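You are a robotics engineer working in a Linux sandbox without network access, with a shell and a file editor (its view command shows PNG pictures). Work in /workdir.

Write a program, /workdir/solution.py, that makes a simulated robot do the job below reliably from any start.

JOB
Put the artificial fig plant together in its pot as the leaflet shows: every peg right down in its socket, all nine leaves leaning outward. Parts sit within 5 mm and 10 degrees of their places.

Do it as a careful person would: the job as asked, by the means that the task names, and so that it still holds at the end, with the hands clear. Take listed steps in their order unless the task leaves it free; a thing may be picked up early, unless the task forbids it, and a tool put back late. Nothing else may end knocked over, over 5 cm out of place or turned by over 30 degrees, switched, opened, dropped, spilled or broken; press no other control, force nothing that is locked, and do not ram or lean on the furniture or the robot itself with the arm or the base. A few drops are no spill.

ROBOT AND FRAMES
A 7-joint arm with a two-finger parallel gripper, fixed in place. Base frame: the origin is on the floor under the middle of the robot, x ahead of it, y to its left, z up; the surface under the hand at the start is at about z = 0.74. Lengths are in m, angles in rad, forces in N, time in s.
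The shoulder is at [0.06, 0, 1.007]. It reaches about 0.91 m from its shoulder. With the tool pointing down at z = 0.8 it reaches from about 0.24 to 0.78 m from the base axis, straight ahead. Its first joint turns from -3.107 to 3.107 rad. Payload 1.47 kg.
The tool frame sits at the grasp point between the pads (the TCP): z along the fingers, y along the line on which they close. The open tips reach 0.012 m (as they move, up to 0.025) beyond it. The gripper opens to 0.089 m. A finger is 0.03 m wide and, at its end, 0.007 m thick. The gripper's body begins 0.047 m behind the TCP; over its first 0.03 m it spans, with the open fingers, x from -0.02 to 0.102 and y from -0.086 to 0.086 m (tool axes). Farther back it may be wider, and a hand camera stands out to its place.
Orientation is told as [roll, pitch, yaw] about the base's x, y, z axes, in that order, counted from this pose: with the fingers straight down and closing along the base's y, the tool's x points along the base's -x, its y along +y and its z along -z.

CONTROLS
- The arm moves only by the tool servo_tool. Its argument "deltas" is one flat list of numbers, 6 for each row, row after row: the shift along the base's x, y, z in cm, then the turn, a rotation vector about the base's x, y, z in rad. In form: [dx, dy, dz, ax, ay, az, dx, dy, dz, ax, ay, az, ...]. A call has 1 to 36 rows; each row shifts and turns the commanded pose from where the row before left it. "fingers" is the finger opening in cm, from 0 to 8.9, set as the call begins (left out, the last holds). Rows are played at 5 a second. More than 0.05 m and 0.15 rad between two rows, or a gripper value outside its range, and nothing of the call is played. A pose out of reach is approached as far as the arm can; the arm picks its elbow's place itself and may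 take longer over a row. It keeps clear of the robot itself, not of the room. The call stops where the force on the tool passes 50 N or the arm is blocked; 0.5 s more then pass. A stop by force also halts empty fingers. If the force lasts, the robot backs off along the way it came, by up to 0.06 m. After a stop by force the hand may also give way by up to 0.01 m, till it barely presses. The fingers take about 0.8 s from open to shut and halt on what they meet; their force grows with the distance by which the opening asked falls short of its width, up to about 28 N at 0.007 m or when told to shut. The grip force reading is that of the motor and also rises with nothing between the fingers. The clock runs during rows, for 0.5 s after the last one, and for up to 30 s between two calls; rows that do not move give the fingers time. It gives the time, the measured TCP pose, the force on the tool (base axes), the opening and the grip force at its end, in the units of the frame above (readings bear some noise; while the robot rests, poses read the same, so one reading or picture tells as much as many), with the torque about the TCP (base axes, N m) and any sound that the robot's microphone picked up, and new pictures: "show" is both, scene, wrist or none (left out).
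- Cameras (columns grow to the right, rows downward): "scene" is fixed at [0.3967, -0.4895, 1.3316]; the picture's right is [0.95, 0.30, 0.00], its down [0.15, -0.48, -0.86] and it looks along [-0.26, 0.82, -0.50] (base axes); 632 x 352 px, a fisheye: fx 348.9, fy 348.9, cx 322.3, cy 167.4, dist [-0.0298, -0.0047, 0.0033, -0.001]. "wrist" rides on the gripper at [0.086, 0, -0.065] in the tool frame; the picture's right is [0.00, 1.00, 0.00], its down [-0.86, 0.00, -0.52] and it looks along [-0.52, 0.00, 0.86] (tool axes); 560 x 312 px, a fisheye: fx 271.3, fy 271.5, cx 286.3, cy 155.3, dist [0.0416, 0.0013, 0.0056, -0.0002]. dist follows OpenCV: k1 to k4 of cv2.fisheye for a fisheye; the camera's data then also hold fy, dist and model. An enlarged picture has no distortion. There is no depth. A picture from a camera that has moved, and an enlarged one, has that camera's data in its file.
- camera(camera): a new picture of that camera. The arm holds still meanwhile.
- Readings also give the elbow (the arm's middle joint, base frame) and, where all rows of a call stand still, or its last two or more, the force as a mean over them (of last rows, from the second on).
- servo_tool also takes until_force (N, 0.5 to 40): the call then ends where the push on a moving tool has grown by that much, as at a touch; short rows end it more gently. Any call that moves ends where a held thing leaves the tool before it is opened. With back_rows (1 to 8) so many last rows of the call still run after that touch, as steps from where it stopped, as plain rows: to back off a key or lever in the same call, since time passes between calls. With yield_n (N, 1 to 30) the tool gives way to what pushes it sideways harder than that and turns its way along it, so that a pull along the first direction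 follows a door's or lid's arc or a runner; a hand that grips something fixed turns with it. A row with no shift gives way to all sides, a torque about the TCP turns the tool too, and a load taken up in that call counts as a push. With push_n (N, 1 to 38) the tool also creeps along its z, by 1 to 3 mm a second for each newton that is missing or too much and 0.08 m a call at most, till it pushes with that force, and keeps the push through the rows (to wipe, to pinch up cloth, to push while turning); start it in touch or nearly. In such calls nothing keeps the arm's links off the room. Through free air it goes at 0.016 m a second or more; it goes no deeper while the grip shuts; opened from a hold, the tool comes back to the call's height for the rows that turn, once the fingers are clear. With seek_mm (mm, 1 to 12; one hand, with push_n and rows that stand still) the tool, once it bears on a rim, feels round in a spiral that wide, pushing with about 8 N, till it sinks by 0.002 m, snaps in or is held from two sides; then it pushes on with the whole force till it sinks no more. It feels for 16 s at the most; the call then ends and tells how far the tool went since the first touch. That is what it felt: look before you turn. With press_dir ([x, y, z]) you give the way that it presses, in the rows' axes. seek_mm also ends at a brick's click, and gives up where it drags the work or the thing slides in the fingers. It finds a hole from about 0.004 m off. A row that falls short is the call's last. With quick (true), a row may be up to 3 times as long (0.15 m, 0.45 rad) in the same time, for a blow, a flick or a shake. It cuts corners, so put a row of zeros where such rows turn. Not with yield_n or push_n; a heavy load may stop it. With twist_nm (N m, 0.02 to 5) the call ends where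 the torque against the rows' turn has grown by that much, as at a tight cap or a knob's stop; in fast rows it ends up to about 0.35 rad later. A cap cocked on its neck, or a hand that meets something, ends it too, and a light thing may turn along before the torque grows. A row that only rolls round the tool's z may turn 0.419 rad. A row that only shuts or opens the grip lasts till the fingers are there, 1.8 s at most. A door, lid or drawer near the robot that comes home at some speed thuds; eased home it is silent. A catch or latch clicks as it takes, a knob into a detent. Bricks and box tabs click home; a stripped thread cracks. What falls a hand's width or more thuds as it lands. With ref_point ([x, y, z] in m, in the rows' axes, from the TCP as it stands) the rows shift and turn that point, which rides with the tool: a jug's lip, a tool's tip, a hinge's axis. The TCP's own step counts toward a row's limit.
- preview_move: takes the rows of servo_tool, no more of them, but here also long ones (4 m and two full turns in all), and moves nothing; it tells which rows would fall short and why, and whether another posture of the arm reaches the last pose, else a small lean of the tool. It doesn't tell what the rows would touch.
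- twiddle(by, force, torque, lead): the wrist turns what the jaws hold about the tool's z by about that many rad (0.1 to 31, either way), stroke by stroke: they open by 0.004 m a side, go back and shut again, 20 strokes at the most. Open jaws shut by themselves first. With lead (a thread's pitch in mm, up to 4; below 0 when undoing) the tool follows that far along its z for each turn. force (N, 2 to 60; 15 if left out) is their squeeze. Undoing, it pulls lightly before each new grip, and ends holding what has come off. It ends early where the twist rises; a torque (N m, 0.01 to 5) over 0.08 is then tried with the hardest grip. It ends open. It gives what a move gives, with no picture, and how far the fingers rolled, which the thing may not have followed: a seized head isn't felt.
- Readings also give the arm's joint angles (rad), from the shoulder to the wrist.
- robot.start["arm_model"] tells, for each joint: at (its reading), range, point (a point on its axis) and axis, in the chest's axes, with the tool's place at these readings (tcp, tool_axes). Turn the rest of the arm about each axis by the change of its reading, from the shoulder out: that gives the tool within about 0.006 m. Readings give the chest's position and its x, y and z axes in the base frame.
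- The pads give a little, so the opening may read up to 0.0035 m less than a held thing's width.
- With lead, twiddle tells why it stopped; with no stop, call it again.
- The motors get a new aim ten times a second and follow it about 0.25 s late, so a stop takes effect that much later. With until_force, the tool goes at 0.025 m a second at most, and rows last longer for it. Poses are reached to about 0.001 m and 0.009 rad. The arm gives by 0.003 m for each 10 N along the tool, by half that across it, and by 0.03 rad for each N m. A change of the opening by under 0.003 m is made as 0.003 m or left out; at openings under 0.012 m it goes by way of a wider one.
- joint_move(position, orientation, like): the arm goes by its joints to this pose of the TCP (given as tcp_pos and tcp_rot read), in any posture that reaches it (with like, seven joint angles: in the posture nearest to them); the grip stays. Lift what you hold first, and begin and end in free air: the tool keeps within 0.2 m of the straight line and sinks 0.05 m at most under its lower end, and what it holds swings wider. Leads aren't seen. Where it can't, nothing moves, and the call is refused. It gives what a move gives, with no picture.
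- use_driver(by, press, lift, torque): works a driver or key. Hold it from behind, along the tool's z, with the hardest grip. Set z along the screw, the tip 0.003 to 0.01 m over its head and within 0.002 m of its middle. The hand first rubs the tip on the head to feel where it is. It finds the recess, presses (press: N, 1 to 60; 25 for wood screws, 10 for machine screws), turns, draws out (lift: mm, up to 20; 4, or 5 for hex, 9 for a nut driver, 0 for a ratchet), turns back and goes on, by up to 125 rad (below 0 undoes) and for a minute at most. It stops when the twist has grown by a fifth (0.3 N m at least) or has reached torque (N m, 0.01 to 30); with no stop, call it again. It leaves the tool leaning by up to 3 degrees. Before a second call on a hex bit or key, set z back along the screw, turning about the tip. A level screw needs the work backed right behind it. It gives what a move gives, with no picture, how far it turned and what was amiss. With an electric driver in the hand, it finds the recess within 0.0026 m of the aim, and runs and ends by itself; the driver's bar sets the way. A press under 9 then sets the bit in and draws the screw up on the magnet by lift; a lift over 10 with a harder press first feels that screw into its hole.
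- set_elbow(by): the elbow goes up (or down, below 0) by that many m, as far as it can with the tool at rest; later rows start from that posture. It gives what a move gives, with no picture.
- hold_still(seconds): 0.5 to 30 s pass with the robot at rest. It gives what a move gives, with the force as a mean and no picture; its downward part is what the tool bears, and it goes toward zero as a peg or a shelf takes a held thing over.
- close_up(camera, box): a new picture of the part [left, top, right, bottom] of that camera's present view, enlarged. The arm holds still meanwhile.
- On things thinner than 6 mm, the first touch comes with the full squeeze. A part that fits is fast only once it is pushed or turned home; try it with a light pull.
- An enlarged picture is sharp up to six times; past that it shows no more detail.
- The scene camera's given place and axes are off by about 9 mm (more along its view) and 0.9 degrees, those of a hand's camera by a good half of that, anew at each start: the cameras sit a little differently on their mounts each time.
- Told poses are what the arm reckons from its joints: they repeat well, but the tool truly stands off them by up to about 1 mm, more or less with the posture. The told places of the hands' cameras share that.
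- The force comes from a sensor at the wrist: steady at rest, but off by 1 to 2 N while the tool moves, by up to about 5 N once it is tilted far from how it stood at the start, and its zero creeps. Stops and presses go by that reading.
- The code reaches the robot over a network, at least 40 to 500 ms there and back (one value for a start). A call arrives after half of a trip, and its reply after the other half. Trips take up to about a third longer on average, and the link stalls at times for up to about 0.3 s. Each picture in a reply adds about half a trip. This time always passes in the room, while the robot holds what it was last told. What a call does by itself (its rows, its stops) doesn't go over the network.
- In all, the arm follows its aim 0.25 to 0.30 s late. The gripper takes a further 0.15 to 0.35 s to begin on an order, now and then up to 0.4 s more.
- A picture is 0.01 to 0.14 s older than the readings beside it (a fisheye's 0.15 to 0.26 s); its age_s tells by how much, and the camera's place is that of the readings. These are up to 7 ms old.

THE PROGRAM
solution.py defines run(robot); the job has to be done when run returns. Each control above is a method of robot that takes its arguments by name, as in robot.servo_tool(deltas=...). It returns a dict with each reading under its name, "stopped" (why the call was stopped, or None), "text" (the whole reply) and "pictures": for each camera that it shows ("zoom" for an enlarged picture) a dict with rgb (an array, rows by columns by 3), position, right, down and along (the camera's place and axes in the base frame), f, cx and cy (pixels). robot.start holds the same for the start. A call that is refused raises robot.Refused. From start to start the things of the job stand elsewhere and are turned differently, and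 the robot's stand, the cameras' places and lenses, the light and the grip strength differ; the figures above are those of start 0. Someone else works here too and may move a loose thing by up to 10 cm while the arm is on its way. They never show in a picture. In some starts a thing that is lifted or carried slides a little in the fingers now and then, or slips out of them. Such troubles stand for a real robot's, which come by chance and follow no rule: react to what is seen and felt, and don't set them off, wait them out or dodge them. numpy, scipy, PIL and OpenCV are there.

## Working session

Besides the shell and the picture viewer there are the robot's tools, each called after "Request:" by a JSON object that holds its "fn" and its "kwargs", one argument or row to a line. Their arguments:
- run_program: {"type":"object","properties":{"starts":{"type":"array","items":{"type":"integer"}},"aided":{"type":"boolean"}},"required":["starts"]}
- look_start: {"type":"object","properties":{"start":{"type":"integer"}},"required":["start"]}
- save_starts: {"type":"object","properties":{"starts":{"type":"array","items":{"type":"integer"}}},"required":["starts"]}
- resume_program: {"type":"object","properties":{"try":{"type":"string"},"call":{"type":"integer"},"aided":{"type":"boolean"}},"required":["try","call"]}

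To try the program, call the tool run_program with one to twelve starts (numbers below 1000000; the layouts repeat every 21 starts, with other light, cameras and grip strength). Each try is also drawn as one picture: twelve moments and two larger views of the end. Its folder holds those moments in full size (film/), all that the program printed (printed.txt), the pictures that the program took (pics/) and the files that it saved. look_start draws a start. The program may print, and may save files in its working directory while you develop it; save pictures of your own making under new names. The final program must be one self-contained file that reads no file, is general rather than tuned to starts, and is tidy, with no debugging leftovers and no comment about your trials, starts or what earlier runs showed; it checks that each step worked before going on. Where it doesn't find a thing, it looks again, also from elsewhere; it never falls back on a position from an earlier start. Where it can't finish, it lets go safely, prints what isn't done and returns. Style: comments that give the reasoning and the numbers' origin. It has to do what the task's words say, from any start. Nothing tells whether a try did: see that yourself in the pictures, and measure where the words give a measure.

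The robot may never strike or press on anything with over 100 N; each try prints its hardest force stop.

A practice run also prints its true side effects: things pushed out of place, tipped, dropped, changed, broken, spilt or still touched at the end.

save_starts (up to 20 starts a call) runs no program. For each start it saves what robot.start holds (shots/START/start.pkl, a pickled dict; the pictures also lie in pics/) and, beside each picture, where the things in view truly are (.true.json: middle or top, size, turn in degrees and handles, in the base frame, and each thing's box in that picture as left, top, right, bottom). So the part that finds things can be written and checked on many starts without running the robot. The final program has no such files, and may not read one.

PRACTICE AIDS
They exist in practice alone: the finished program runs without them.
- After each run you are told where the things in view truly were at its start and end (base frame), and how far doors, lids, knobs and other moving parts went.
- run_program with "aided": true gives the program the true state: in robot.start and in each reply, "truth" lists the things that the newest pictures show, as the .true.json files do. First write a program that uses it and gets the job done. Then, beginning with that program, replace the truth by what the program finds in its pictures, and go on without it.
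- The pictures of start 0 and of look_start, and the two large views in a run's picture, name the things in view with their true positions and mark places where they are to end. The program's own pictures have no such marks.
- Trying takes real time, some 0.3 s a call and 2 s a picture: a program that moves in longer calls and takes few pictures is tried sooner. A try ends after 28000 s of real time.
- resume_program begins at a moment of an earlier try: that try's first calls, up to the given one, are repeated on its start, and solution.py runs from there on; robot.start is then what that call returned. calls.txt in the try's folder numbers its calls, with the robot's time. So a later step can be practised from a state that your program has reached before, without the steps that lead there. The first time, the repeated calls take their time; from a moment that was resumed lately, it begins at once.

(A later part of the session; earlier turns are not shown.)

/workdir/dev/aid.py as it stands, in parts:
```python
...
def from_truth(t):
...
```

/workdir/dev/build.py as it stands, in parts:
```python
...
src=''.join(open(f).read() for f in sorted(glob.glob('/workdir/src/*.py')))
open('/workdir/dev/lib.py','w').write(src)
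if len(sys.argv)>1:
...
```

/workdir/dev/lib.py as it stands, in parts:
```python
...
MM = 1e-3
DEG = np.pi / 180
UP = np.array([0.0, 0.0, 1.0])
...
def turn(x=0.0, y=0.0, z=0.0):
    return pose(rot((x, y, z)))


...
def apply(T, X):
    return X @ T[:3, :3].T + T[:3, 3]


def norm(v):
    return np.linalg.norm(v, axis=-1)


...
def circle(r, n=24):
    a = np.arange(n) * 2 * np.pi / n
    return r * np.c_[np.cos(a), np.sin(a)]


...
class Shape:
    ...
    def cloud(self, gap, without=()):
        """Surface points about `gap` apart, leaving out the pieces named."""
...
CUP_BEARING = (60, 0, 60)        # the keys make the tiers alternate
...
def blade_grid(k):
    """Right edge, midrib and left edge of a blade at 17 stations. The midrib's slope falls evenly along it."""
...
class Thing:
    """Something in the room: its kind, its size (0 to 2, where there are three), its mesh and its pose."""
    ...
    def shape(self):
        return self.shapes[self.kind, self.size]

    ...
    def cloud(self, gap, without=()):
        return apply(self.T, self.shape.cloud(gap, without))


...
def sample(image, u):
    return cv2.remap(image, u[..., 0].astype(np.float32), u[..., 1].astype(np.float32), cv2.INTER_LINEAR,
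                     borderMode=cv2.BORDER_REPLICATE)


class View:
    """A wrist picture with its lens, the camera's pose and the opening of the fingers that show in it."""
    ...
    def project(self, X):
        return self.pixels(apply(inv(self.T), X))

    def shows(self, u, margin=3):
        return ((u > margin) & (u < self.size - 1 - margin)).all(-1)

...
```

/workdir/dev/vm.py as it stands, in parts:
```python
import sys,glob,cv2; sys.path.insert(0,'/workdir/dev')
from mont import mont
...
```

Request:
{"fn": "run_program", "kwargs": {
  "starts": [26,31,33,34,35,36,37,38,40],
  "aided": true
}}

```text
start 26: the program ran to its end; ended at 52 s after 39 calls; force stops 0; side effects: none; picture: runs/013_start26/film.png
truly, at the start (base frame, m): white plant pot middle [0.445, 0.41, 0.784], turned -30.0 degrees; gravel bed middle [0.305, 0.322, 0.748], turned 8.0 degrees; long trunk piece middle [-0.054, 0.586, 0.782], turned 112.0 degrees; large plastic leaf middle [0.347, 0.561, 0.744], turned 157.0 degrees; large plastic leaf middle [0.192, 0.75, 0.797], turned 45.0 degrees; large plastic leaf middle [0.13, 0.812, 0.797], turned 45.0 degrees; medium trunk piece middle [0.059, 0.438, 0.777], turned 97.0 degrees; medium plastic leaf middle [0.604, 0.337, 0.8], turned 42.0 degrees; medium plastic leaf middle [0.657, 0.277, 0.8], turned 42.0 degrees; medium plastic leaf middle [0.71, 0.217, 0.8], turned 42.0 degrees; short trunk piece middle [0.014, 0.73, 0.778], turned -27.0 degrees; small plastic leaf middle [0.443, 0.26, 0.747], turned -7.0 degrees; small plastic leaf middle [0.485, 0.115, 0.745], turned -20.0 degrees; small plastic leaf middle [0.629, 0.18, 0.749], turned -53.0 degrees; plastic bud middle [0.599, 0.097, 0.784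], turned -48.0 degrees; stem holder middle [0.59, 0.217, 0.753], turned -48.0 degrees
truly, at the end (base frame, m): white plant pot middle [0.445, 0.41, 0.784], turned -30.0 degrees; gravel bed middle [0.305, 0.322, 0.748], turned 8.0 degrees; long trunk piece middle [-0.054, 0.586, 0.782], turned 112.0 degrees; large plastic leaf middle [0.347, 0.561, 0.744], turned 157.0 degrees; large plastic leaf middle [0.192, 0.75, 0.797], turned 45.0 degrees; large plastic leaf middle [0.13, 0.812, 0.797], turned 45.0 degrees; medium trunk piece middle [0.059, 0.438, 0.777], turned 97.0 degrees; medium plastic leaf middle [0.604, 0.337, 0.8], turned 42.0 degrees; medium plastic leaf middle [0.657, 0.277, 0.8], turned 42.0 degrees; medium plastic leaf middle [0.71, 0.217, 0.8], turned 42.0 degrees; short trunk piece middle [0.014, 0.73, 0.778], turned -27.0 degrees; small plastic leaf middle [0.443, 0.26, 0.747], turned -7.0 degrees; small plastic leaf middle [0.485, 0.115, 0.745], turned -20.0 degrees; small plastic leaf middle [0.629, 0.18, 0.749], turned -53.0 degrees; plastic bud middle [0.599, 0.097, 0.784], turned -48.0 degrees; stem holder middle [0.117, 0.675, 0.753], turned -45.0 degrees
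repose True
0:35:0.34 0:18:0.32 0:1:0.34 0:-15:0.23 1:-15:0.11 1:1:0.28 1:18:0.32 1:35:0.32 1:52:0.38 1:69:0.50 1:86:0.44 1:103:0.32 1:120:0.16 2:120:0.02 2:103:0.14 2:86:0.26 2:69:0.40 2:52:0.42

start 31: the program ran to its end; ended at 54 s after 47 calls; force stops 0; side effects: none; picture: runs/013_start31/film.png
truly, at the start (base frame, m): white plant pot middle [0.448, -0.024, 0.784], turned 176.0 degrees; gravel bed middle [0.295, -0.035, 0.748], turned -92.0 degrees; long trunk piece middle [0.689, 0.357, 0.782], turned 132.0 degrees; large plastic leaf middle [0.487, 0.106, 0.797], turned -12.0 degrees; large plastic leaf middle [0.506, 0.192, 0.797], turned -12.0 degrees; large plastic leaf middle [0.505, 0.311, 0.745], turned -105.0 degrees; medium trunk piece middle [0.364, 0.232, 0.782], turned 92.0 degrees; medium plastic leaf middle [0.548, -0.197, 0.744], turned -4.0 degrees; medium plastic leaf middle [0.581, -0.292, 0.744], turned 85.0 degrees; medium plastic leaf middle [0.484, -0.427, 0.755], turned 147.0 degrees; short trunk piece middle [0.304, 0.454, 0.774], turned 60.0 degrees; small plastic leaf middle [0.416, -0.198, 0.744], turned -43.0 degrees; small plastic leaf middle [0.323, -0.273, 0.757], turned 31.0 degrees; small plastic leaf middle [0.432, -0.313, 0.759], turned 52.0 degrees; plastic bud middle [0.343, -0.47, 0.784], turned -90.0 degrees; stem holder middle [0.416, -0.374, 0.753], turned -90.0 degrees
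truly, at the end (base frame, m): white plant pot middle [0.448, -0.024, 0.784], turned 176.0 degrees; gravel bed middle [0.295, -0.035, 0.748], turned -92.0 degrees; long trunk piece middle [0.689, 0.357, 0.782], turned 132.0 degrees; large plastic leaf middle [0.487, 0.106, 0.797], turned -12.0 degrees; large plastic leaf middle [0.506, 0.192, 0.797], turned -12.0 degrees; large plastic leaf middle [0.505, 0.311, 0.745], turned -105.0 degrees; medium trunk piece middle [0.364, 0.232, 0.782], turned 92.0 degrees; medium plastic leaf middle [0.548, -0.197, 0.744], turned -4.0 degrees; medium plastic leaf middle [0.581, -0.292, 0.744], turned 85.0 degrees; medium plastic leaf middle [0.484, -0.427, 0.755], turned 147.0 degrees; short trunk piece middle [0.304, 0.454, 0.774], turned 60.0 degrees; small plastic leaf middle [0.416, -0.198, 0.744], turned -43.0 degrees; small plastic leaf middle [0.323, -0.273, 0.757], turned 31.0 degrees; small plastic leaf middle [0.432, -0.313, 0.759], turned 52.0 degrees; plastic bud middle [0.343, -0.47, 0.784], turned -90.0 degrees; stem holder middle [0.402, 0.214, 0.753], turned -102.0 degrees
repose True
0:-25:0.42 0:-42:0.39 0:-59:0.41 0:-76:0.27 0:-93:0.15 1:-93:0.01 1:-76:0.15 1:-59:0.28 1:-42:0.36 1:-25:0.33 1:-8:0.37 1:8:0.48 1:25:0.50 1:42:0.47 1:59:0.34 1:76:0.17 2:76:0.12 2:59:0.26 2:42:0.36 2:25:0.40 2:8:0.46 2:-8:0.47

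start 33: the program ran to its end; ended at 86 s after 51 calls; force stops 0; side effects: none; picture: runs/013_start33/film.png
truly, at the start (base frame, m): white plant pot middle [0.557, -0.105, 0.784], turned -54.0 degrees; gravel bed middle [0.359, -0.004, 0.748], turned 98.0 degrees; long trunk piece middle [0.598, 0.041, 0.787], turned -128.0 degrees; large plastic leaf middle [0.722, 0.059, 0.797], turned 11.0 degrees; large plastic leaf middle [0.705, 0.146, 0.797], turned 11.0 degrees; large plastic leaf middle [0.497, 0.412, 0.744], turned 16.0 degrees; medium trunk piece middle [0.362, 0.442, 0.777], turned -139.0 degrees; medium plastic leaf middle [0.609, -0.245, 0.744], turned -8.0 degrees; medium plastic leaf middle [0.557, -0.371, 0.747], turned -65.0 degrees; medium plastic leaf middle [0.638, -0.52, 0.744], turned 55.0 degrees; short trunk piece middle [0.394, 0.14, 0.774], turned -77.0 degrees; small plastic leaf middle [0.436, -0.1, 0.744], turned 56.0 degrees; small plastic leaf middle [0.29, -0.383, 0.736], turned -180.0 degrees; small plastic leaf middle [0.418, -0.445, 0.797], turned 2.0 degrees; plastic bud middle [0.393, -0.51, 0.784], turned -88.0 degrees; stem holder middle [0.602, 0.125, 0.753], turned -79.0 degrees
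truly, at the end (base frame, m): white plant pot middle [0.557, -0.105, 0.784], turned -54.0 degrees; gravel bed middle [0.359, -0.004, 0.748], turned 98.0 degrees; long trunk piece middle [0.598, 0.041, 0.787], turned -128.0 degrees; large plastic leaf middle [0.722, 0.059, 0.797], turned 11.0 degrees; large plastic leaf middle [0.705, 0.146, 0.797], turned 11.0 degrees; large plastic leaf middle [0.497, 0.412, 0.744], turned 16.0 degrees; medium trunk piece middle [0.362, 0.442, 0.777], turned -139.0 degrees; medium plastic leaf middle [0.609, -0.245, 0.744], turned -8.0 degrees; medium plastic leaf middle [0.557, -0.371, 0.747], turned -65.0 degrees; medium plastic leaf middle [0.638, -0.52, 0.744], turned 55.0 degrees; short trunk piece middle [0.394, 0.14, 0.774], turned -77.0 degrees; small plastic leaf middle [0.436, -0.1, 0.744], turned 56.0 degrees; small plastic leaf middle [0.29, -0.383, 0.736], turned -180.0 degrees; small plastic leaf middle [0.418, -0.445, 0.797], turned 2.0 degrees; plastic bud middle [0.393, -0.51, 0.784], turned -88.0 degrees; stem holder middle [0.602, 0.125, 0.753], turned -79.0 degrees
repose True
0:26:0.60 0:9:0.61 0:-7:0.57 0:-24:0.60 0:-41:0.54 0:-58:0.50 0:-75:0.35 0:-92:0.25 1:-92:0.06 1:-75:0.16 1:-58:0.31 1:-41:0.41 1:-24:0.42 1:-7:0.48 1:9:0.49 1:26:0.60 1:43:0.54 1:60:0.36 1:77:0.25 1:94:0.22 2:94:0.23 2:77:0.24 2:60:0.38 2:43:0.55

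start 34: the program ran to its end; ended at 57 s after 39 calls; force stops 0; side effects: none; picture: runs/013_start34/film.png
truly, at the start (base frame, m): white plant pot middle [0.462, 0.333, 0.784], turned -52.0 degrees; gravel bed middle [0.565, 0.417, 0.748], turned -49.0 degrees; long trunk piece middle [0.529, 0.2, 0.782], turned -165.0 degrees; large plastic leaf middle [0.363, 0.529, 0.797], turned 45.0 degrees; large plastic leaf middle [0.324, 0.659, 0.744], turned 137.0 degrees; large plastic leaf middle [0.254, 0.781, 0.744], turned 58.0 degrees; medium trunk piece middle [0.371, 0.248, 0.777], turned -157.0 degrees; medium plastic leaf middle [0.611, 0.294, 0.744], turned 118.0 degrees; medium plastic leaf middle [0.731, 0.107, 0.8], turned 48.0 degrees; medium plastic leaf middle [0.813, -0.001, 0.755], turned 177.0 degrees; short trunk piece middle [0.064, 0.627, 0.774], turned 53.0 degrees; small plastic leaf middle [0.545, 0.057, 0.759], turned 17.0 degrees; small plastic leaf middle [0.615, 0.027, 0.797], turned 48.0 degrees; small plastic leaf middle [0.744, -0.059, 0.747], turned -55.0 degrees; plastic bud middle [0.692, -0.079, 0.784], turned -42.0 degrees
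truly, at the end (base frame, m): white plant pot middle [0.462, 0.333, 0.784], turned -52.0 degrees; gravel bed middle [0.565, 0.417, 0.748], turned -49.0 degrees; long trunk piece middle [0.529, 0.2, 0.782], turned -165.0 degrees; large plastic leaf middle [0.363, 0.529, 0.797], turned 45.0 degrees; large plastic leaf middle [0.324, 0.659, 0.744], turned 137.0 degrees; large plastic leaf middle [0.254, 0.781, 0.744], turned 58.0 degrees; medium trunk piece middle [0.371, 0.248, 0.777], turned -157.0 degrees; medium plastic leaf middle [0.611, 0.294, 0.744], turned 118.0 degrees; medium plastic leaf middle [0.731, 0.107, 0.8], turned 48.0 degrees; medium plastic leaf middle [0.813, -0.001, 0.755], turned 177.0 degrees; short trunk piece middle [0.064, 0.627, 0.774], turned 53.0 degrees; small plastic leaf middle [0.545, 0.057, 0.759], turned 17.0 degrees; small plastic leaf middle [0.615, 0.027, 0.797], turned 48.0 degrees; small plastic leaf middle [0.744, -0.059, 0.747], turned -55.0 degrees; plastic bud middle [0.692, -0.079, 0.784], turned -42.0 degrees; stem holder middle [0.226, 0.516, 0.753], turned -45.0 degrees
repose True
0:26:0.41 0:9:0.34 0:-7:0.30 0:-24:0.17 1:-24:0.06 1:-7:0.20 1:9:0.34 1:26:0.38 1:43:0.40 1:60:0.43 1:77:0.42 1:94:0.32 1:111:0.13 2:111:0.04 2:94:0.18 2:77:0.27 2:60:0.36 2:43:0.38

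start 35: the program ran to its end; ended at 64 s after 43 calls; force stops 0; side effects: none; picture: runs/013_start35/film.png
truly, at the start (base frame, m): white plant pot middle [0.494, 0.076, 0.784], turned 160.0 degrees; gravel bed middle [0.356, 0.084, 0.748], turned -91.0 degrees; long trunk piece middle [0.636, 0.205, 0.782], turned -35.0 degrees; large plastic leaf middle [0.606, 0.347, 0.797], turned -12.0 degrees; large plastic leaf middle [0.624, 0.433, 0.797], turned -12.0 degrees; large plastic leaf middle [0.642, 0.519, 0.797], turned -12.0 degrees; medium trunk piece middle [0.349, 0.411, 0.777], turned -166.0 degrees; medium plastic leaf middle [0.602, -0.056, 0.744], turned 179.0 degrees; medium plastic leaf middle [0.655, -0.156, 0.744], turned 10.0 degrees; medium plastic leaf middle [0.61, -0.328, 0.744], turned 153.0 degrees; short trunk piece middle [0.44, 0.228, 0.774], turned -131.0 degrees; small plastic leaf middle [0.408, -0.071, 0.797], turned -20.0 degrees; small plastic leaf middle [0.386, -0.131, 0.797], turned -20.0 degrees; small plastic leaf middle [0.364, -0.191, 0.797], turned -20.0 degrees; plastic bud middle [0.317, -0.242, 0.784], turned -110.0 degrees; stem holder middle [0.418, -0.177, 0.753], turned -110.0 degrees
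truly, at the end (base frame, m): white plant pot middle [0.494, 0.076, 0.784], turned 160.0 degrees; gravel bed middle [0.356, 0.084, 0.748], turned -91.0 degrees; long trunk piece middle [0.636, 0.205, 0.782], turned -35.0 degrees; large plastic leaf middle [0.606, 0.347, 0.797], turned -12.0 degrees; large plastic leaf middle [0.624, 0.433, 0.797], turned -12.0 degrees; large plastic leaf middle [0.642, 0.519, 0.797], turned -12.0 degrees; medium trunk piece middle [0.349, 0.411, 0.777], turned -166.0 degrees; medium plastic leaf middle [0.602, -0.056, 0.744], turned 179.0 degrees; medium plastic leaf middle [0.655, -0.156, 0.744], turned 10.0 degrees; medium plastic leaf middle [0.61, -0.328, 0.744], turned 153.0 degrees; short trunk piece middle [0.44, 0.228, 0.774], turned -131.0 degrees; small plastic leaf middle [0.408, -0.071, 0.797], turned -20.0 degrees; small plastic leaf middle [0.386, -0.131, 0.797], turned -20.0 degrees; small plastic leaf middle [0.364, -0.191, 0.797], turned -20.0 degrees; plastic bud middle [0.317, -0.242, 0.784], turned -110.0 degrees; stem holder middle [0.418, -0.177, 0.753], turned -110.0 degrees
repose True
0:-24:0.35 0:-41:0.40 0:-58:0.29 0:-75:0.15 1:-75:0.04 1:-58:0.16 1:-41:0.28 1:-24:0.38 1:-7:0.29 1:9:0.30 1:26:0.43 1:43:0.38 1:60:0.34 1:77:0.18 2:77:0.05 2:60:0.21 2:43:0.32 2:26:0.41 2:9:0.41 2:-7:0.33

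start 36: the program ran to its end; ended at 63 s after 43 calls; force stops 0; side effects: none; picture: runs/013_start36/film.png
truly, at the start (base frame, m): white plant pot middle [0.556, 0.36, 0.784], turned 117.0 degrees; gravel bed middle [0.427, 0.223, 0.748], turned -55.0 degrees; long trunk piece middle [0.267, 0.415, 0.787], turned 52.0 degrees; large plastic leaf middle [0.511, 0.556, 0.744], turned 123.0 degrees; large plastic leaf middle [0.288, 0.554, 0.797], turned 40.0 degrees; large plastic leaf middle [0.289, 0.711, 0.744], turned 50.0 degrees; medium trunk piece middle [0.344, 0.321, 0.778], turned 15.0 degrees; medium plastic leaf middle [0.662, 0.262, 0.8], turned 53.0 degrees; medium plastic leaf middle [0.726, 0.213, 0.8], turned 53.0 degrees; medium plastic leaf middle [0.79, 0.165, 0.8], turned 53.0 degrees; short trunk piece middle [0.136, 0.563, 0.778], turned -59.0 degrees; small plastic leaf middle [0.517, 0.042, 0.744], turned -52.0 degrees; small plastic leaf middle [0.614, -0.079, 0.744], turned -76.0 degrees; small plastic leaf middle [0.656, 0.053, 0.759], turned -126.0 degrees; plastic bud middle [0.704, 0.025, 0.784], turned -37.0 degrees; stem holder middle [0.671, 0.142, 0.753], turned -37.0 degrees
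truly, at the end (base frame, m): white plant pot middle [0.556, 0.36, 0.784], turned 117.0 degrees; gravel bed middle [0.427, 0.223, 0.748], turned -55.0 degrees; long trunk piece middle [0.267, 0.415, 0.787], turned 52.0 degrees; large plastic leaf middle [0.511, 0.556, 0.744], turned 123.0 degrees; large plastic leaf middle [0.288, 0.554, 0.797], turned 40.0 degrees; large plastic leaf middle [0.289, 0.711, 0.744], turned 50.0 degrees; medium trunk piece middle [0.344, 0.321, 0.778], turned 15.0 degrees; medium plastic leaf middle [0.662, 0.262, 0.8], turned 53.0 degrees; medium plastic leaf middle [0.726, 0.213, 0.8], turned 53.0 degrees; medium plastic leaf middle [0.79, 0.165, 0.8], turned 53.0 degrees; small plastic leaf middle [0.517, 0.042, 0.744], turned -52.0 degrees; small plastic leaf middle [0.614, -0.079, 0.744], turned -76.0 degrees; small plastic leaf middle [0.656, 0.053, 0.759], turned -126.0 degrees; plastic bud middle [0.704, 0.025, 0.784], turned -37.0 degrees; stem holder middle [0.206, 0.487, 0.753], turned -50.0 degrees
repose True
0:29:0.49 0:12:0.41 0:-4:0.41 0:-21:0.29 0:-38:0.17 1:-38:0.04 1:-21:0.15 1:-4:0.36 1:12:0.34 1:29:0.37 1:46:0.51 1:63:0.52 1:80:0.48 1:97:0.34 1:114:0.14 2:114:0.17 2:97:0.34 2:80:0.42 2:63:0.44 2:46:0.51

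start 37: the program ran to its end; ended at 69 s after 43 calls; force stops 0; side effects: none; picture: runs/013_start37/film.png
truly, at the start (base frame, m): white plant pot middle [0.571, 0.127, 0.784], turned -124.0 degrees; gravel bed middle [0.436, 0.048, 0.748], turned -89.0 degrees; long trunk piece middle [0.386, 0.216, 0.782], turned -160.0 degrees; large plastic leaf middle [0.635, 0.313, 0.797], turned 0.0 degrees; large plastic leaf middle [0.635, 0.401, 0.797], turned 0.0 degrees; large plastic leaf middle [0.607, 0.516, 0.744], turned -45.0 degrees; medium trunk piece middle [0.344, 0.475, 0.778], turned -116.0 degrees; medium plastic leaf middle [0.562, -0.093, 0.744], turned 162.0 degrees; medium plastic leaf middle [0.636, -0.269, 0.744], turned -11.0 degrees; medium plastic leaf middle [0.6, -0.359, 0.8], turned 10.0 degrees; short trunk piece middle [0.344, 0.337, 0.774], turned 115.0 degrees; small plastic leaf middle [0.465, -0.048, 0.744], turned 45.0 degrees; small plastic leaf middle [0.497, -0.283, 0.749], turned -86.0 degrees; small plastic leaf middle [0.367, -0.332, 0.754], turned -84.0 degrees; plastic bud middle [0.442, -0.403, 0.784], turned -80.0 degrees; stem holder middle [0.529, 0.401, 0.753], turned -90.0 degrees
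truly, at the end (base frame, m): white plant pot middle [0.571, 0.127, 0.784], turned -124.0 degrees; gravel bed middle [0.436, 0.048, 0.748], turned -89.0 degrees; long trunk piece middle [0.386, 0.216, 0.782], turned -160.0 degrees; large plastic leaf middle [0.635, 0.313, 0.797], turned 0.0 degrees; large plastic leaf middle [0.635, 0.401, 0.797], turned 0.0 degrees; large plastic leaf middle [0.607, 0.516, 0.744], turned -45.0 degrees; medium trunk piece middle [0.344, 0.475, 0.778], turned -116.0 degrees; medium plastic leaf middle [0.562, -0.093, 0.744], turned 162.0 degrees; medium plastic leaf middle [0.636, -0.269, 0.744], turned -11.0 degrees; medium plastic leaf middle [0.6, -0.359, 0.8], turned 10.0 degrees; short trunk piece middle [0.344, 0.337, 0.774], turned 115.0 degrees; small plastic leaf middle [0.465, -0.048, 0.744], turned 45.0 degrees; small plastic leaf middle [0.497, -0.283, 0.749], turned -86.0 degrees; small plastic leaf middle [0.367, -0.332, 0.754], turned -84.0 degrees; plastic bud middle [0.442, -0.403, 0.784], turned -80.0 degrees; stem holder middle [0.529, 0.401, 0.753], turned -90.0 degrees
repose True
0:27:0.39 0:10:0.47 0:-6:0.45 0:-23:0.38 0:-40:0.38 0:-57:0.35 0:-74:0.22 1:-74:0.06 1:-57:0.21 1:-40:0.30 1:-23:0.32 1:-6:0.31 1:10:0.44 1:27:0.48 1:44:0.38 1:61:0.33 1:78:0.15 2:78:0.02 2:61:0.19 2:44:0.29

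start 38: the program ran to its end; ended at 48 s after 39 calls; force stops 0; side effects: none; picture: runs/013_start38/film.png
truly, at the start (base frame, m): white plant pot middle [0.539, -0.149, 0.784], turned -68.0 degrees; gravel bed middle [0.366, -0.152, 0.748], turned -175.0 degrees; long trunk piece middle [0.36, 0.031, 0.782], turned -51.0 degrees; large plastic leaf middle [0.638, 0.039, 0.797], turned -2.0 degrees; large plastic leaf middle [0.675, 0.147, 0.747], turned -17.0 degrees; large plastic leaf middle [0.723, 0.35, 0.744], turned 70.0 degrees; medium trunk piece middle [0.513, 0.139, 0.782], turned -19.0 degrees; medium plastic leaf middle [0.556, -0.375, 0.753], turned -157.0 degrees; medium plastic leaf middle [0.56, -0.483, 0.754], turned 147.0 degrees; medium plastic leaf middle [0.561, -0.664, 0.744], turned -170.0 degrees; short trunk piece middle [0.334, 0.211, 0.774], turned -12.0 degrees; small plastic leaf middle [0.452, -0.307, 0.797], turned 2.0 degrees; small plastic leaf middle [0.328, -0.361, 0.744], turned 152.0 degrees; small plastic leaf middle [0.455, -0.435, 0.797], turned 2.0 degrees; plastic bud middle [0.43, -0.5, 0.784], turned -88.0 degrees; stem holder middle [0.535, 0.13, 0.753], turned -92.0 degrees
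truly, at the end (base frame, m): white plant pot middle [0.539, -0.149, 0.784], turned -68.0 degrees; gravel bed middle [0.366, -0.152, 0.748], turned -175.0 degrees; long trunk piece middle [0.36, 0.031, 0.782], turned -51.0 degrees; large plastic leaf middle [0.638, 0.039, 0.797], turned -2.0 degrees; large plastic leaf middle [0.675, 0.147, 0.747], turned -17.0 degrees; large plastic leaf middle [0.723, 0.35, 0.744], turned 70.0 degrees; medium trunk piece middle [0.513, 0.139, 0.782], turned -19.0 degrees; medium plastic leaf middle [0.556, -0.375, 0.753], turned -157.0 degrees; medium plastic leaf middle [0.56, -0.483, 0.754], turned 147.0 degrees; short trunk piece middle [0.334, 0.211, 0.774], turned -12.0 degrees; small plastic leaf middle [0.452, -0.307, 0.797], turned 2.0 degrees; small plastic leaf middle [0.328, -0.361, 0.744], turned 152.0 degrees; small plastic leaf middle [0.455, -0.435, 0.797], turned 2.0 degrees; plastic bud middle [0.43, -0.5, 0.784], turned -88.0 degrees; stem holder middle [0.535, 0.13, 0.753], turned -92.0 degrees
repose True
0:-11:0.43 0:-28:0.40 0:-45:0.38 0:-62:0.36 0:-79:0.23 1:-79:0.06 1:-62:0.26 1:-45:0.36 1:-28:0.33 1:-11:0.38 1:5:0.40 1:22:0.47 1:39:0.42 1:56:0.23 2:56:0.15 2:39:0.33 2:22:0.37 2:5:0.44

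start 40: the program ran to its end; ended at 62 s after 43 calls; force stops 0; side effects: none; picture: runs/013_start40/film.png
truly, at the start (base frame, m): white plant pot middle [0.593, -0.11, 0.784], turned 170.0 degrees; gravel bed middle [0.407, -0.05, 0.748], turned -74.0 degrees; long trunk piece middle [0.452, 0.139, 0.787], turned -62.0 degrees; large plastic leaf middle [0.598, 0.132, 0.744], turned 36.0 degrees; large plastic leaf middle [0.598, 0.241, 0.797], turned -2.0 degrees; large plastic leaf middle [0.59, 0.364, 0.757], turned -140.0 degrees; medium trunk piece middle [0.44, 0.245, 0.782], turned 10.0 degrees; medium plastic leaf middle [0.632, -0.226, 0.744], turned 2.0 degrees; medium plastic leaf middle [0.598, -0.362, 0.744], turned 176.0 degrees; medium plastic leaf middle [0.646, -0.551, 0.744], turned -77.0 degrees; short trunk piece middle [0.421, 0.386, 0.774], turned -162.0 degrees; small plastic leaf middle [0.365, -0.25, 0.744], turned -133.0 degrees; small plastic leaf middle [0.397, -0.418, 0.797], turned 10.0 degrees; small plastic leaf middle [0.409, -0.481, 0.797], turned 10.0 degrees; plastic bud middle [0.394, -0.548, 0.784], turned -80.0 degrees; stem holder middle [0.492, 0.246, 0.753], turned -92.0 degrees
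truly, at the end (base frame, m): white plant pot middle [0.593, -0.11, 0.784], turned 170.0 degrees; gravel bed middle [0.407, -0.05, 0.748], turned -74.0 degrees; long trunk piece middle [0.452, 0.139, 0.787], turned -62.0 degrees; large plastic leaf middle [0.598, 0.132, 0.744], turned 36.0 degrees; large plastic leaf middle [0.598, 0.241, 0.797], turned -2.0 degrees; large plastic leaf middle [0.59, 0.364, 0.757], turned -140.0 degrees; medium trunk piece middle [0.44, 0.245, 0.782], turned 10.0 degrees; medium plastic leaf middle [0.632, -0.226, 0.744], turned 2.0 degrees; medium plastic leaf middle [0.598, -0.362, 0.744], turned 176.0 degrees; medium plastic leaf middle [0.646, -0.551, 0.744], turned -77.0 degrees; short trunk piece middle [0.421, 0.386, 0.774], turned -162.0 degrees; small plastic leaf middle [0.365, -0.25, 0.744], turned -133.0 degrees; small plastic leaf middle [0.397, -0.418, 0.797], turned 10.0 degrees; small plastic leaf middle [0.409, -0.481, 0.797], turned 10.0 degrees; plastic bud middle [0.394, -0.548, 0.784], turned -80.0 degrees; stem holder middle [0.492, 0.246, 0.753], turned -92.0 degrees
repose True
0:5:0.49 0:-11:0.47 0:-28:0.44 0:-45:0.42 0:-62:0.36 0:-79:0.20 1:-79:0.06 1:-62:0.23 1:-45:0.40 1:-28:0.42 1:-11:0.35 1:5:0.46 1:22:0.49 1:39:0.45 1:56:0.30 1:73:0.17 2:73:0.09 2:56:0.24 2:39:0.34 2:22:0.38
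```

```bash
cd /workdir && cat runs/012_start24/preview.txt; echo; cat runs/012_start24/calls.txt | head -8 | cut -c1-200; ls runs
```

```text
{'stopped': None, 'text': 'would fall short: row 2 (row 2: the arm is stretched; short by 0.214 m and 0.0 rad; no clear posture reaches the last pose from here)', 'would fall short': 'row 2 (row 2: the arm is stretched; short by 0.214 m and 0.0 rad; no clear posture reaches the last pose from here)'}
1 1.7 s servo_tool
2 7.3 s joint_move
3 8.6 s servo_tool
4 8.6 s camera
5 10.2 s servo_tool
6 10.3 s camera
7 11.9 s servo_tool
8 11.9 s camera
002_start1
003_start0
004_start0
005_start0
006_start1
006_start12
006_start7
007_start0
008_start0
008_start12
009_start1
010_start21
010_start22
010_start23
010_start24
010_start25
010_start26
010_start27
010_start28
010_start29
010_start30
012_start24
013_start26
013_start31
013_start33
013_start34
013_start35
013_start36
013_start37
013_start38
013_start40
```

```bash
cd /workdir && cat > dev/data.py <<'E'
import sys,pickle,glob,time; sys.path.insert(0,'/workdir/dev')
exec(open('/workdir/dev/lib.py').read()); exec(open('/workdir/dev/aid.py').read()); from mont import mont
SURV={int(f.split('start')[1].split('/')[0]):f for f in sorted(glob.glob('/workdir/runs/01[0-3]*/survey.pkl'))}
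def load(s):
    d=pickle.load(open(SURV[s],'rb')); V=[View(p,0.0,d['error']) for p in d['pics']]
    seen={}
    for t in d['truth']: seen[t['name'],tuple(np.round(np.array(t['centre'])*50))]=t
    tr=[]
    for t in seen.values():
        if not any(u['name']==t['name'] and norm(np.subtract(u['centre'],t['centre']))<0.01 for u in tr): tr.append(t)
    return V,tr
E
cat > tmp/c1.py <<'E'
exec(open('dev/data.py').read())
for s in sorted(SURV):
    V,tr=load(s); th=[from_truth(t) for t in tr]; C={}
    allp=np.concatenate([v.rgb[::4,::4].reshape(-1,3) for v in V])+2.; tab=np.median(allp[(allp[:,2]>1.08*allp[:,0])&(allp.sum(1)>90)],0)
    for t,r in zip(th,tr):
        if t.kind=='trunk': 
            if r['tilt']>5: continue
            X=apply(t.T,np.linspace(5,40,8)[:,None]*UP*MM)
        elif t.kind=='leaf':
            X=apply(t.T,blade_grid(t.size)[5:13,1]*MM)
        elif t.kind=='holder': X=apply(t.T,np.array([(x,y,z) for y in np.linspace(-.11,.11,8) for x,z in((-.08,.026),(-.02,.005),(0.01,.005),(.06,.026))]))
        elif t.kind=='pot': X=apply(t.T,np.c_[circle(.035,8),np.full(8,.075)])
        elif t.kind=='gravel': X=apply(t.T,np.c_[circle(.032,8),np.full(8,.006)])
        elif t.kind=='leaflet': X=t.cloud(0.05)
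        else: continue
        for v in V:
            u=v.project(X); ok=v.shows(u)&~((abs(u[:,0]-286)<60)&(u[:,1]>190))&(norm(X-v.T[:3,3])<0.5)
            if ok.any(): C.setdefault(t.kind,[]).append(sample(cv2.GaussianBlur(v.rgb,(0,0),1),u[ok][None])[0]+2.)
    C['table']=[allp[(allp[:,2]>1.0*allp[:,0])&(allp.sum(1)>110)]]
    out='%d tab %s'%(s,tab.astype(int))
    for k in ('table','leaf','trunk','holder','gravel','pot','leaflet'):
        if k not in C: continue
        c=np.log(np.concatenate(C[k])/tab); f=np.c_[c[:,0]-c[:,2],c[:,1]-(c[:,0]+c[:,2])/2,c.mean(1)]
        out+=' |%s '%k[:5]+' '.join('%d:%d'%tuple(np.percentile(f[:,i],[15,85])*100) for i in range(3))
    print(out)
E
python tmp/c1.py
```

```text
21 tab [82 92 99] |table -2:3 0:1 -20:23 |leaf 54:80 40:61 -59:-8 |trunk 68:85 0:3 -135:-49 |holde 80:96 4:8 -28:17 |grave 27:31 -3:0 -142:-105 |pot 33:38 0:0 -11:37 |leafl 31:37 0:1 -14:45
22 tab [ 87  96 106] |table -4:5 0:1 -27:28 |leaf 55:84 44:63 -69:-11 |trunk 76:86 0:2 -145:-44 |holde 84:103 5:8 -24:25 |grave 23:27 -3:0 -152:-104 |pot 31:37 0:1 -14:53 |leafl 27:35 0:2 -7:45
23 tab [ 81  95 104] |table -2:4 -1:0 -30:32 |leaf 63:87 47:64 -69:-12 |trunk 71:83 -1:2 -129:-51 |holde 84:101 4:7 -42:27 |grave 27:30 -4:-1 -144:-92 |pot 32:37 0:0 -19:45 |leafl 32:38 0:0 -5:49
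24 tab [ 92 107 114] |table -2:5 -1:1 -23:27 |leaf 51:87 39:61 -62:4 |trunk 67:79 0:5 -150:-76 |holde 87:101 4:10 -31:17 |grave 26:31 -4:0 -150:-94 |pot 35:40 0:1 -37:40
25 tab [ 90 102 105] |table 0:4 -1:0 -22:25 |leaf 59:88 44:65 -84:-29 |trunk 69:81 0:3 -145:-29 |holde 87:99 4:7 -27:18 |grave 28:35 -4:-1 -138:-95 |pot 34:43 0:0 -33:33 |leafl 32:39 0:0 -13:44
26 tab [ 79  92 104] |table -1:9 -2:0 -36:22 |leaf 55:82 17:54 -75:-1 |trunk 71:81 -2:0 -124:-48 |holde 87:98 3:6 -30:13 |grave 27:31 -4:-1 -141:-81 |pot 34:36 -1:0 -31:25 |leafl 31:39 -1:0 -21:37
27 tab [ 97 109 117] |table -1:4 0:0 -20:18 |leaf 57:84 44:62 -63:-28 |trunk 71:79 0:3 -129:-57 |holde 81:95 4:10 -36:7 |grave 30:36 -3:-1 -145:-103 |pot 34:38 0:0 -17:20 |leafl 34:41 0:0 -29:33
28 tab [101 110 115] |table -2:5 -1:0 -25:28 |leaf 55:93 41:66 -66:5 |trunk 71:88 0:2 -142:-41 |holde 89:104 4:7 -37:28 |grave 26:38 -6:-1 -171:-120 |pot 33:39 -1:0 -18:39 |leafl 27:36 -1:0 -10:41
29 tab [ 81  91 100] |table 0:5 -1:0 -25:32 |leaf 55:85 37:63 -74:-15 |trunk 71:84 0:1 -129:-37 |holde 87:100 4:7 -21:27 |grave 28:36 -4:0 -160:-109 |pot 35:43 -1:0 -37:34 |leafl 35:43 -1:1 -28:27
30 tab [ 88 104 113] |table -5:7 0:1 -27:27 |leaf 51:92 23:65 -80:0 |trunk 71:78 0:2 -128:-53 |holde 86:100 5:13 -47:20 |grave 25:30 -2:0 -150:-111 |pot 31:36 0:0 -20:36 |leafl 31:38 0:1 -3:34
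31 tab [110 127 139] |table -1:5 -1:1 -21:15 |leaf 45:71 37:54 -61:-21 |trunk 68:84 -1:3 -151:-59 |holde 81:93 4:7 -34:8 |grave 25:31 -4:0 -130:-103 |pot 33:35 0:0 0:26 |leafl 32:38 0:1 -18:40
33 tab [70 85 99] |table -4:26 -1:1 -35:33 |leaf 51:86 50:67 -68:-12 |trunk 64:76 0:2 -122:-39 |holde 83:96 4:7 -48:30 |grave 20:26 -4:0 -159:-97 |pot 32:36 0:0 -35:42 |leafl 33:37 0:0 6:50
34 tab [ 86 100 104] |table -2:4 -1:1 -28:28 |leaf 36:88 20:64 -88:42 |trunk 66:84 0:5 -143:-48 |holde 82:97 4:8 -37:18 |grave 26:35 -5:1 -153:-66 |pot 33:39 0:0 -39:22 |leafl 31:35 0:1 17:54
35 tab [ 94 101 107] |table -1:3 0:1 -20:22 |leaf 51:84 38:57 -62:-19 |trunk 68:84 0:2 -120:-42 |holde 85:96 5:8 -30:14 |grave 28:35 -3:0 -148:-82 |pot 32:35 0:1 -7:37 |leafl 30:37 0:0 3:64
36 tab [ 91 111 127] |table -1:27 -2:0 -66:28 |leaf 53:76 38:54 -56:19 |trunk 70:79 -1:1 -133:-45 |holde 81:95 3:6 -31:22 |grave 25:29 -3:0 -118:-85 |pot 34:37 0:0 -25:40 |leafl 35:38 0:0 -12:42
37 tab [ 94 106 109] |table -1:3 -1:0 -18:21 |leaf 46:80 35:57 -57:1 |trunk 70:89 -1:2 -159:-57 |holde 84:97 4:7 -33:14 |grave 27:32 -4:-1 -134:-81 |pot 33:36 -1:0 -14:27 |leafl 30:34 -1:0 15:62
38 tab [ 83  97 106] |table -1:6 -1:1 -26:26 |leaf 50:84 38:63 -57:1 |trunk 69:83 0:2 -134:-46 |holde 76:97 3:10 -49:19 |grave 26:32 -5:0 -137:-96 |pot 33:41 0:0 -29:36 |leafl 32:38 0:1 4:49
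40 tab [ 99 116 131] |table -1:22 -1:1 -57:19 |leaf 43:73 40:57 -74:-10 |trunk 67:80 0:2 -131:-65 |holde 79:91 4:7 -36:16 |grave 25:28 -3:0 -136:-105 |pot 31:34 0:0 -19:32 |leafl 33:36 0:1 -11:30
```

```bash
cd /workdir && cat > tmp/c2.py <<'E'
exec(open('dev/lib.py').read())
for kind,k in [('leaf',0),('leaf',1),('leaf',2),('trunk',0),('trunk',1),('trunk',2),('bud',None)]:
    t=Thing(kind,k); C=t.shape.corners; m=t.shape.cloud(0.002).mean(0); az=0 if kind!='trunk' else -(CUP_BEARING[k]+60)
    A=np.arange(-180,180); h=np.array([-(apply(turn(y=a*DEG)@turn(z=az*DEG),C-m))[:,2].min() for a in A])
    print(kind,k,np.round(m/MM,1),[(int(a),round(x/MM,1)) for a,x,l,r in zip(A,h,np.roll(h,1),np.roll(h,-1)) if x<l and x<r])
E
python tmp/c2.py
```

```text
leaf 0 [51.3 -0.  53.9] [(-143, np.float64(9.1)), (41, np.float64(20.2))]
leaf 1 [34.3  0.1 50.9] [(-132, np.float64(7.3)), (52, np.float64(15.9))]
leaf 2 [20.4  0.1 41.1] [(-126, np.float64(6.1)), (62, np.float64(11.7))]
trunk 0 [ 0.1 -0.  31.2] [(-180, np.float64(33.3)), (-154, np.float64(34.2)), (-52, np.float64(34.8)), (0, np.float64(50.6)), (70, np.float64(23.6)), (132, np.float64(29.7))]
trunk 1 [-0.1  0.  25.4] [(-180, np.float64(30.6)), (-150, np.float64(31.0)), (-90, np.float64(37.4)), (-51, np.float64(32.2)), (0, np.float64(44.8)), (66, np.float64(22.1)), (77, np.float64(22.2)), (90, np.float64(22.5)), (128, np.float64(26.3))]
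trunk 2 [ 0.1  0.  19.5] [(-180, np.float64(28.0)), (-146, np.float64(27.8)), (-90, np.float64(32.4)), (-77, np.float64(32.4)), (-47, np.float64(29.0)), (0, np.float64(38.9)), (78, np.float64(20.3)), (90, np.float64(20.0)), (124, np.float64(22.9))]
bud None [ 0.   0.  17.4] [(-88, np.float64(7.1)), (0, np.float64(34.4)), (88, np.float64(7.1))]
```

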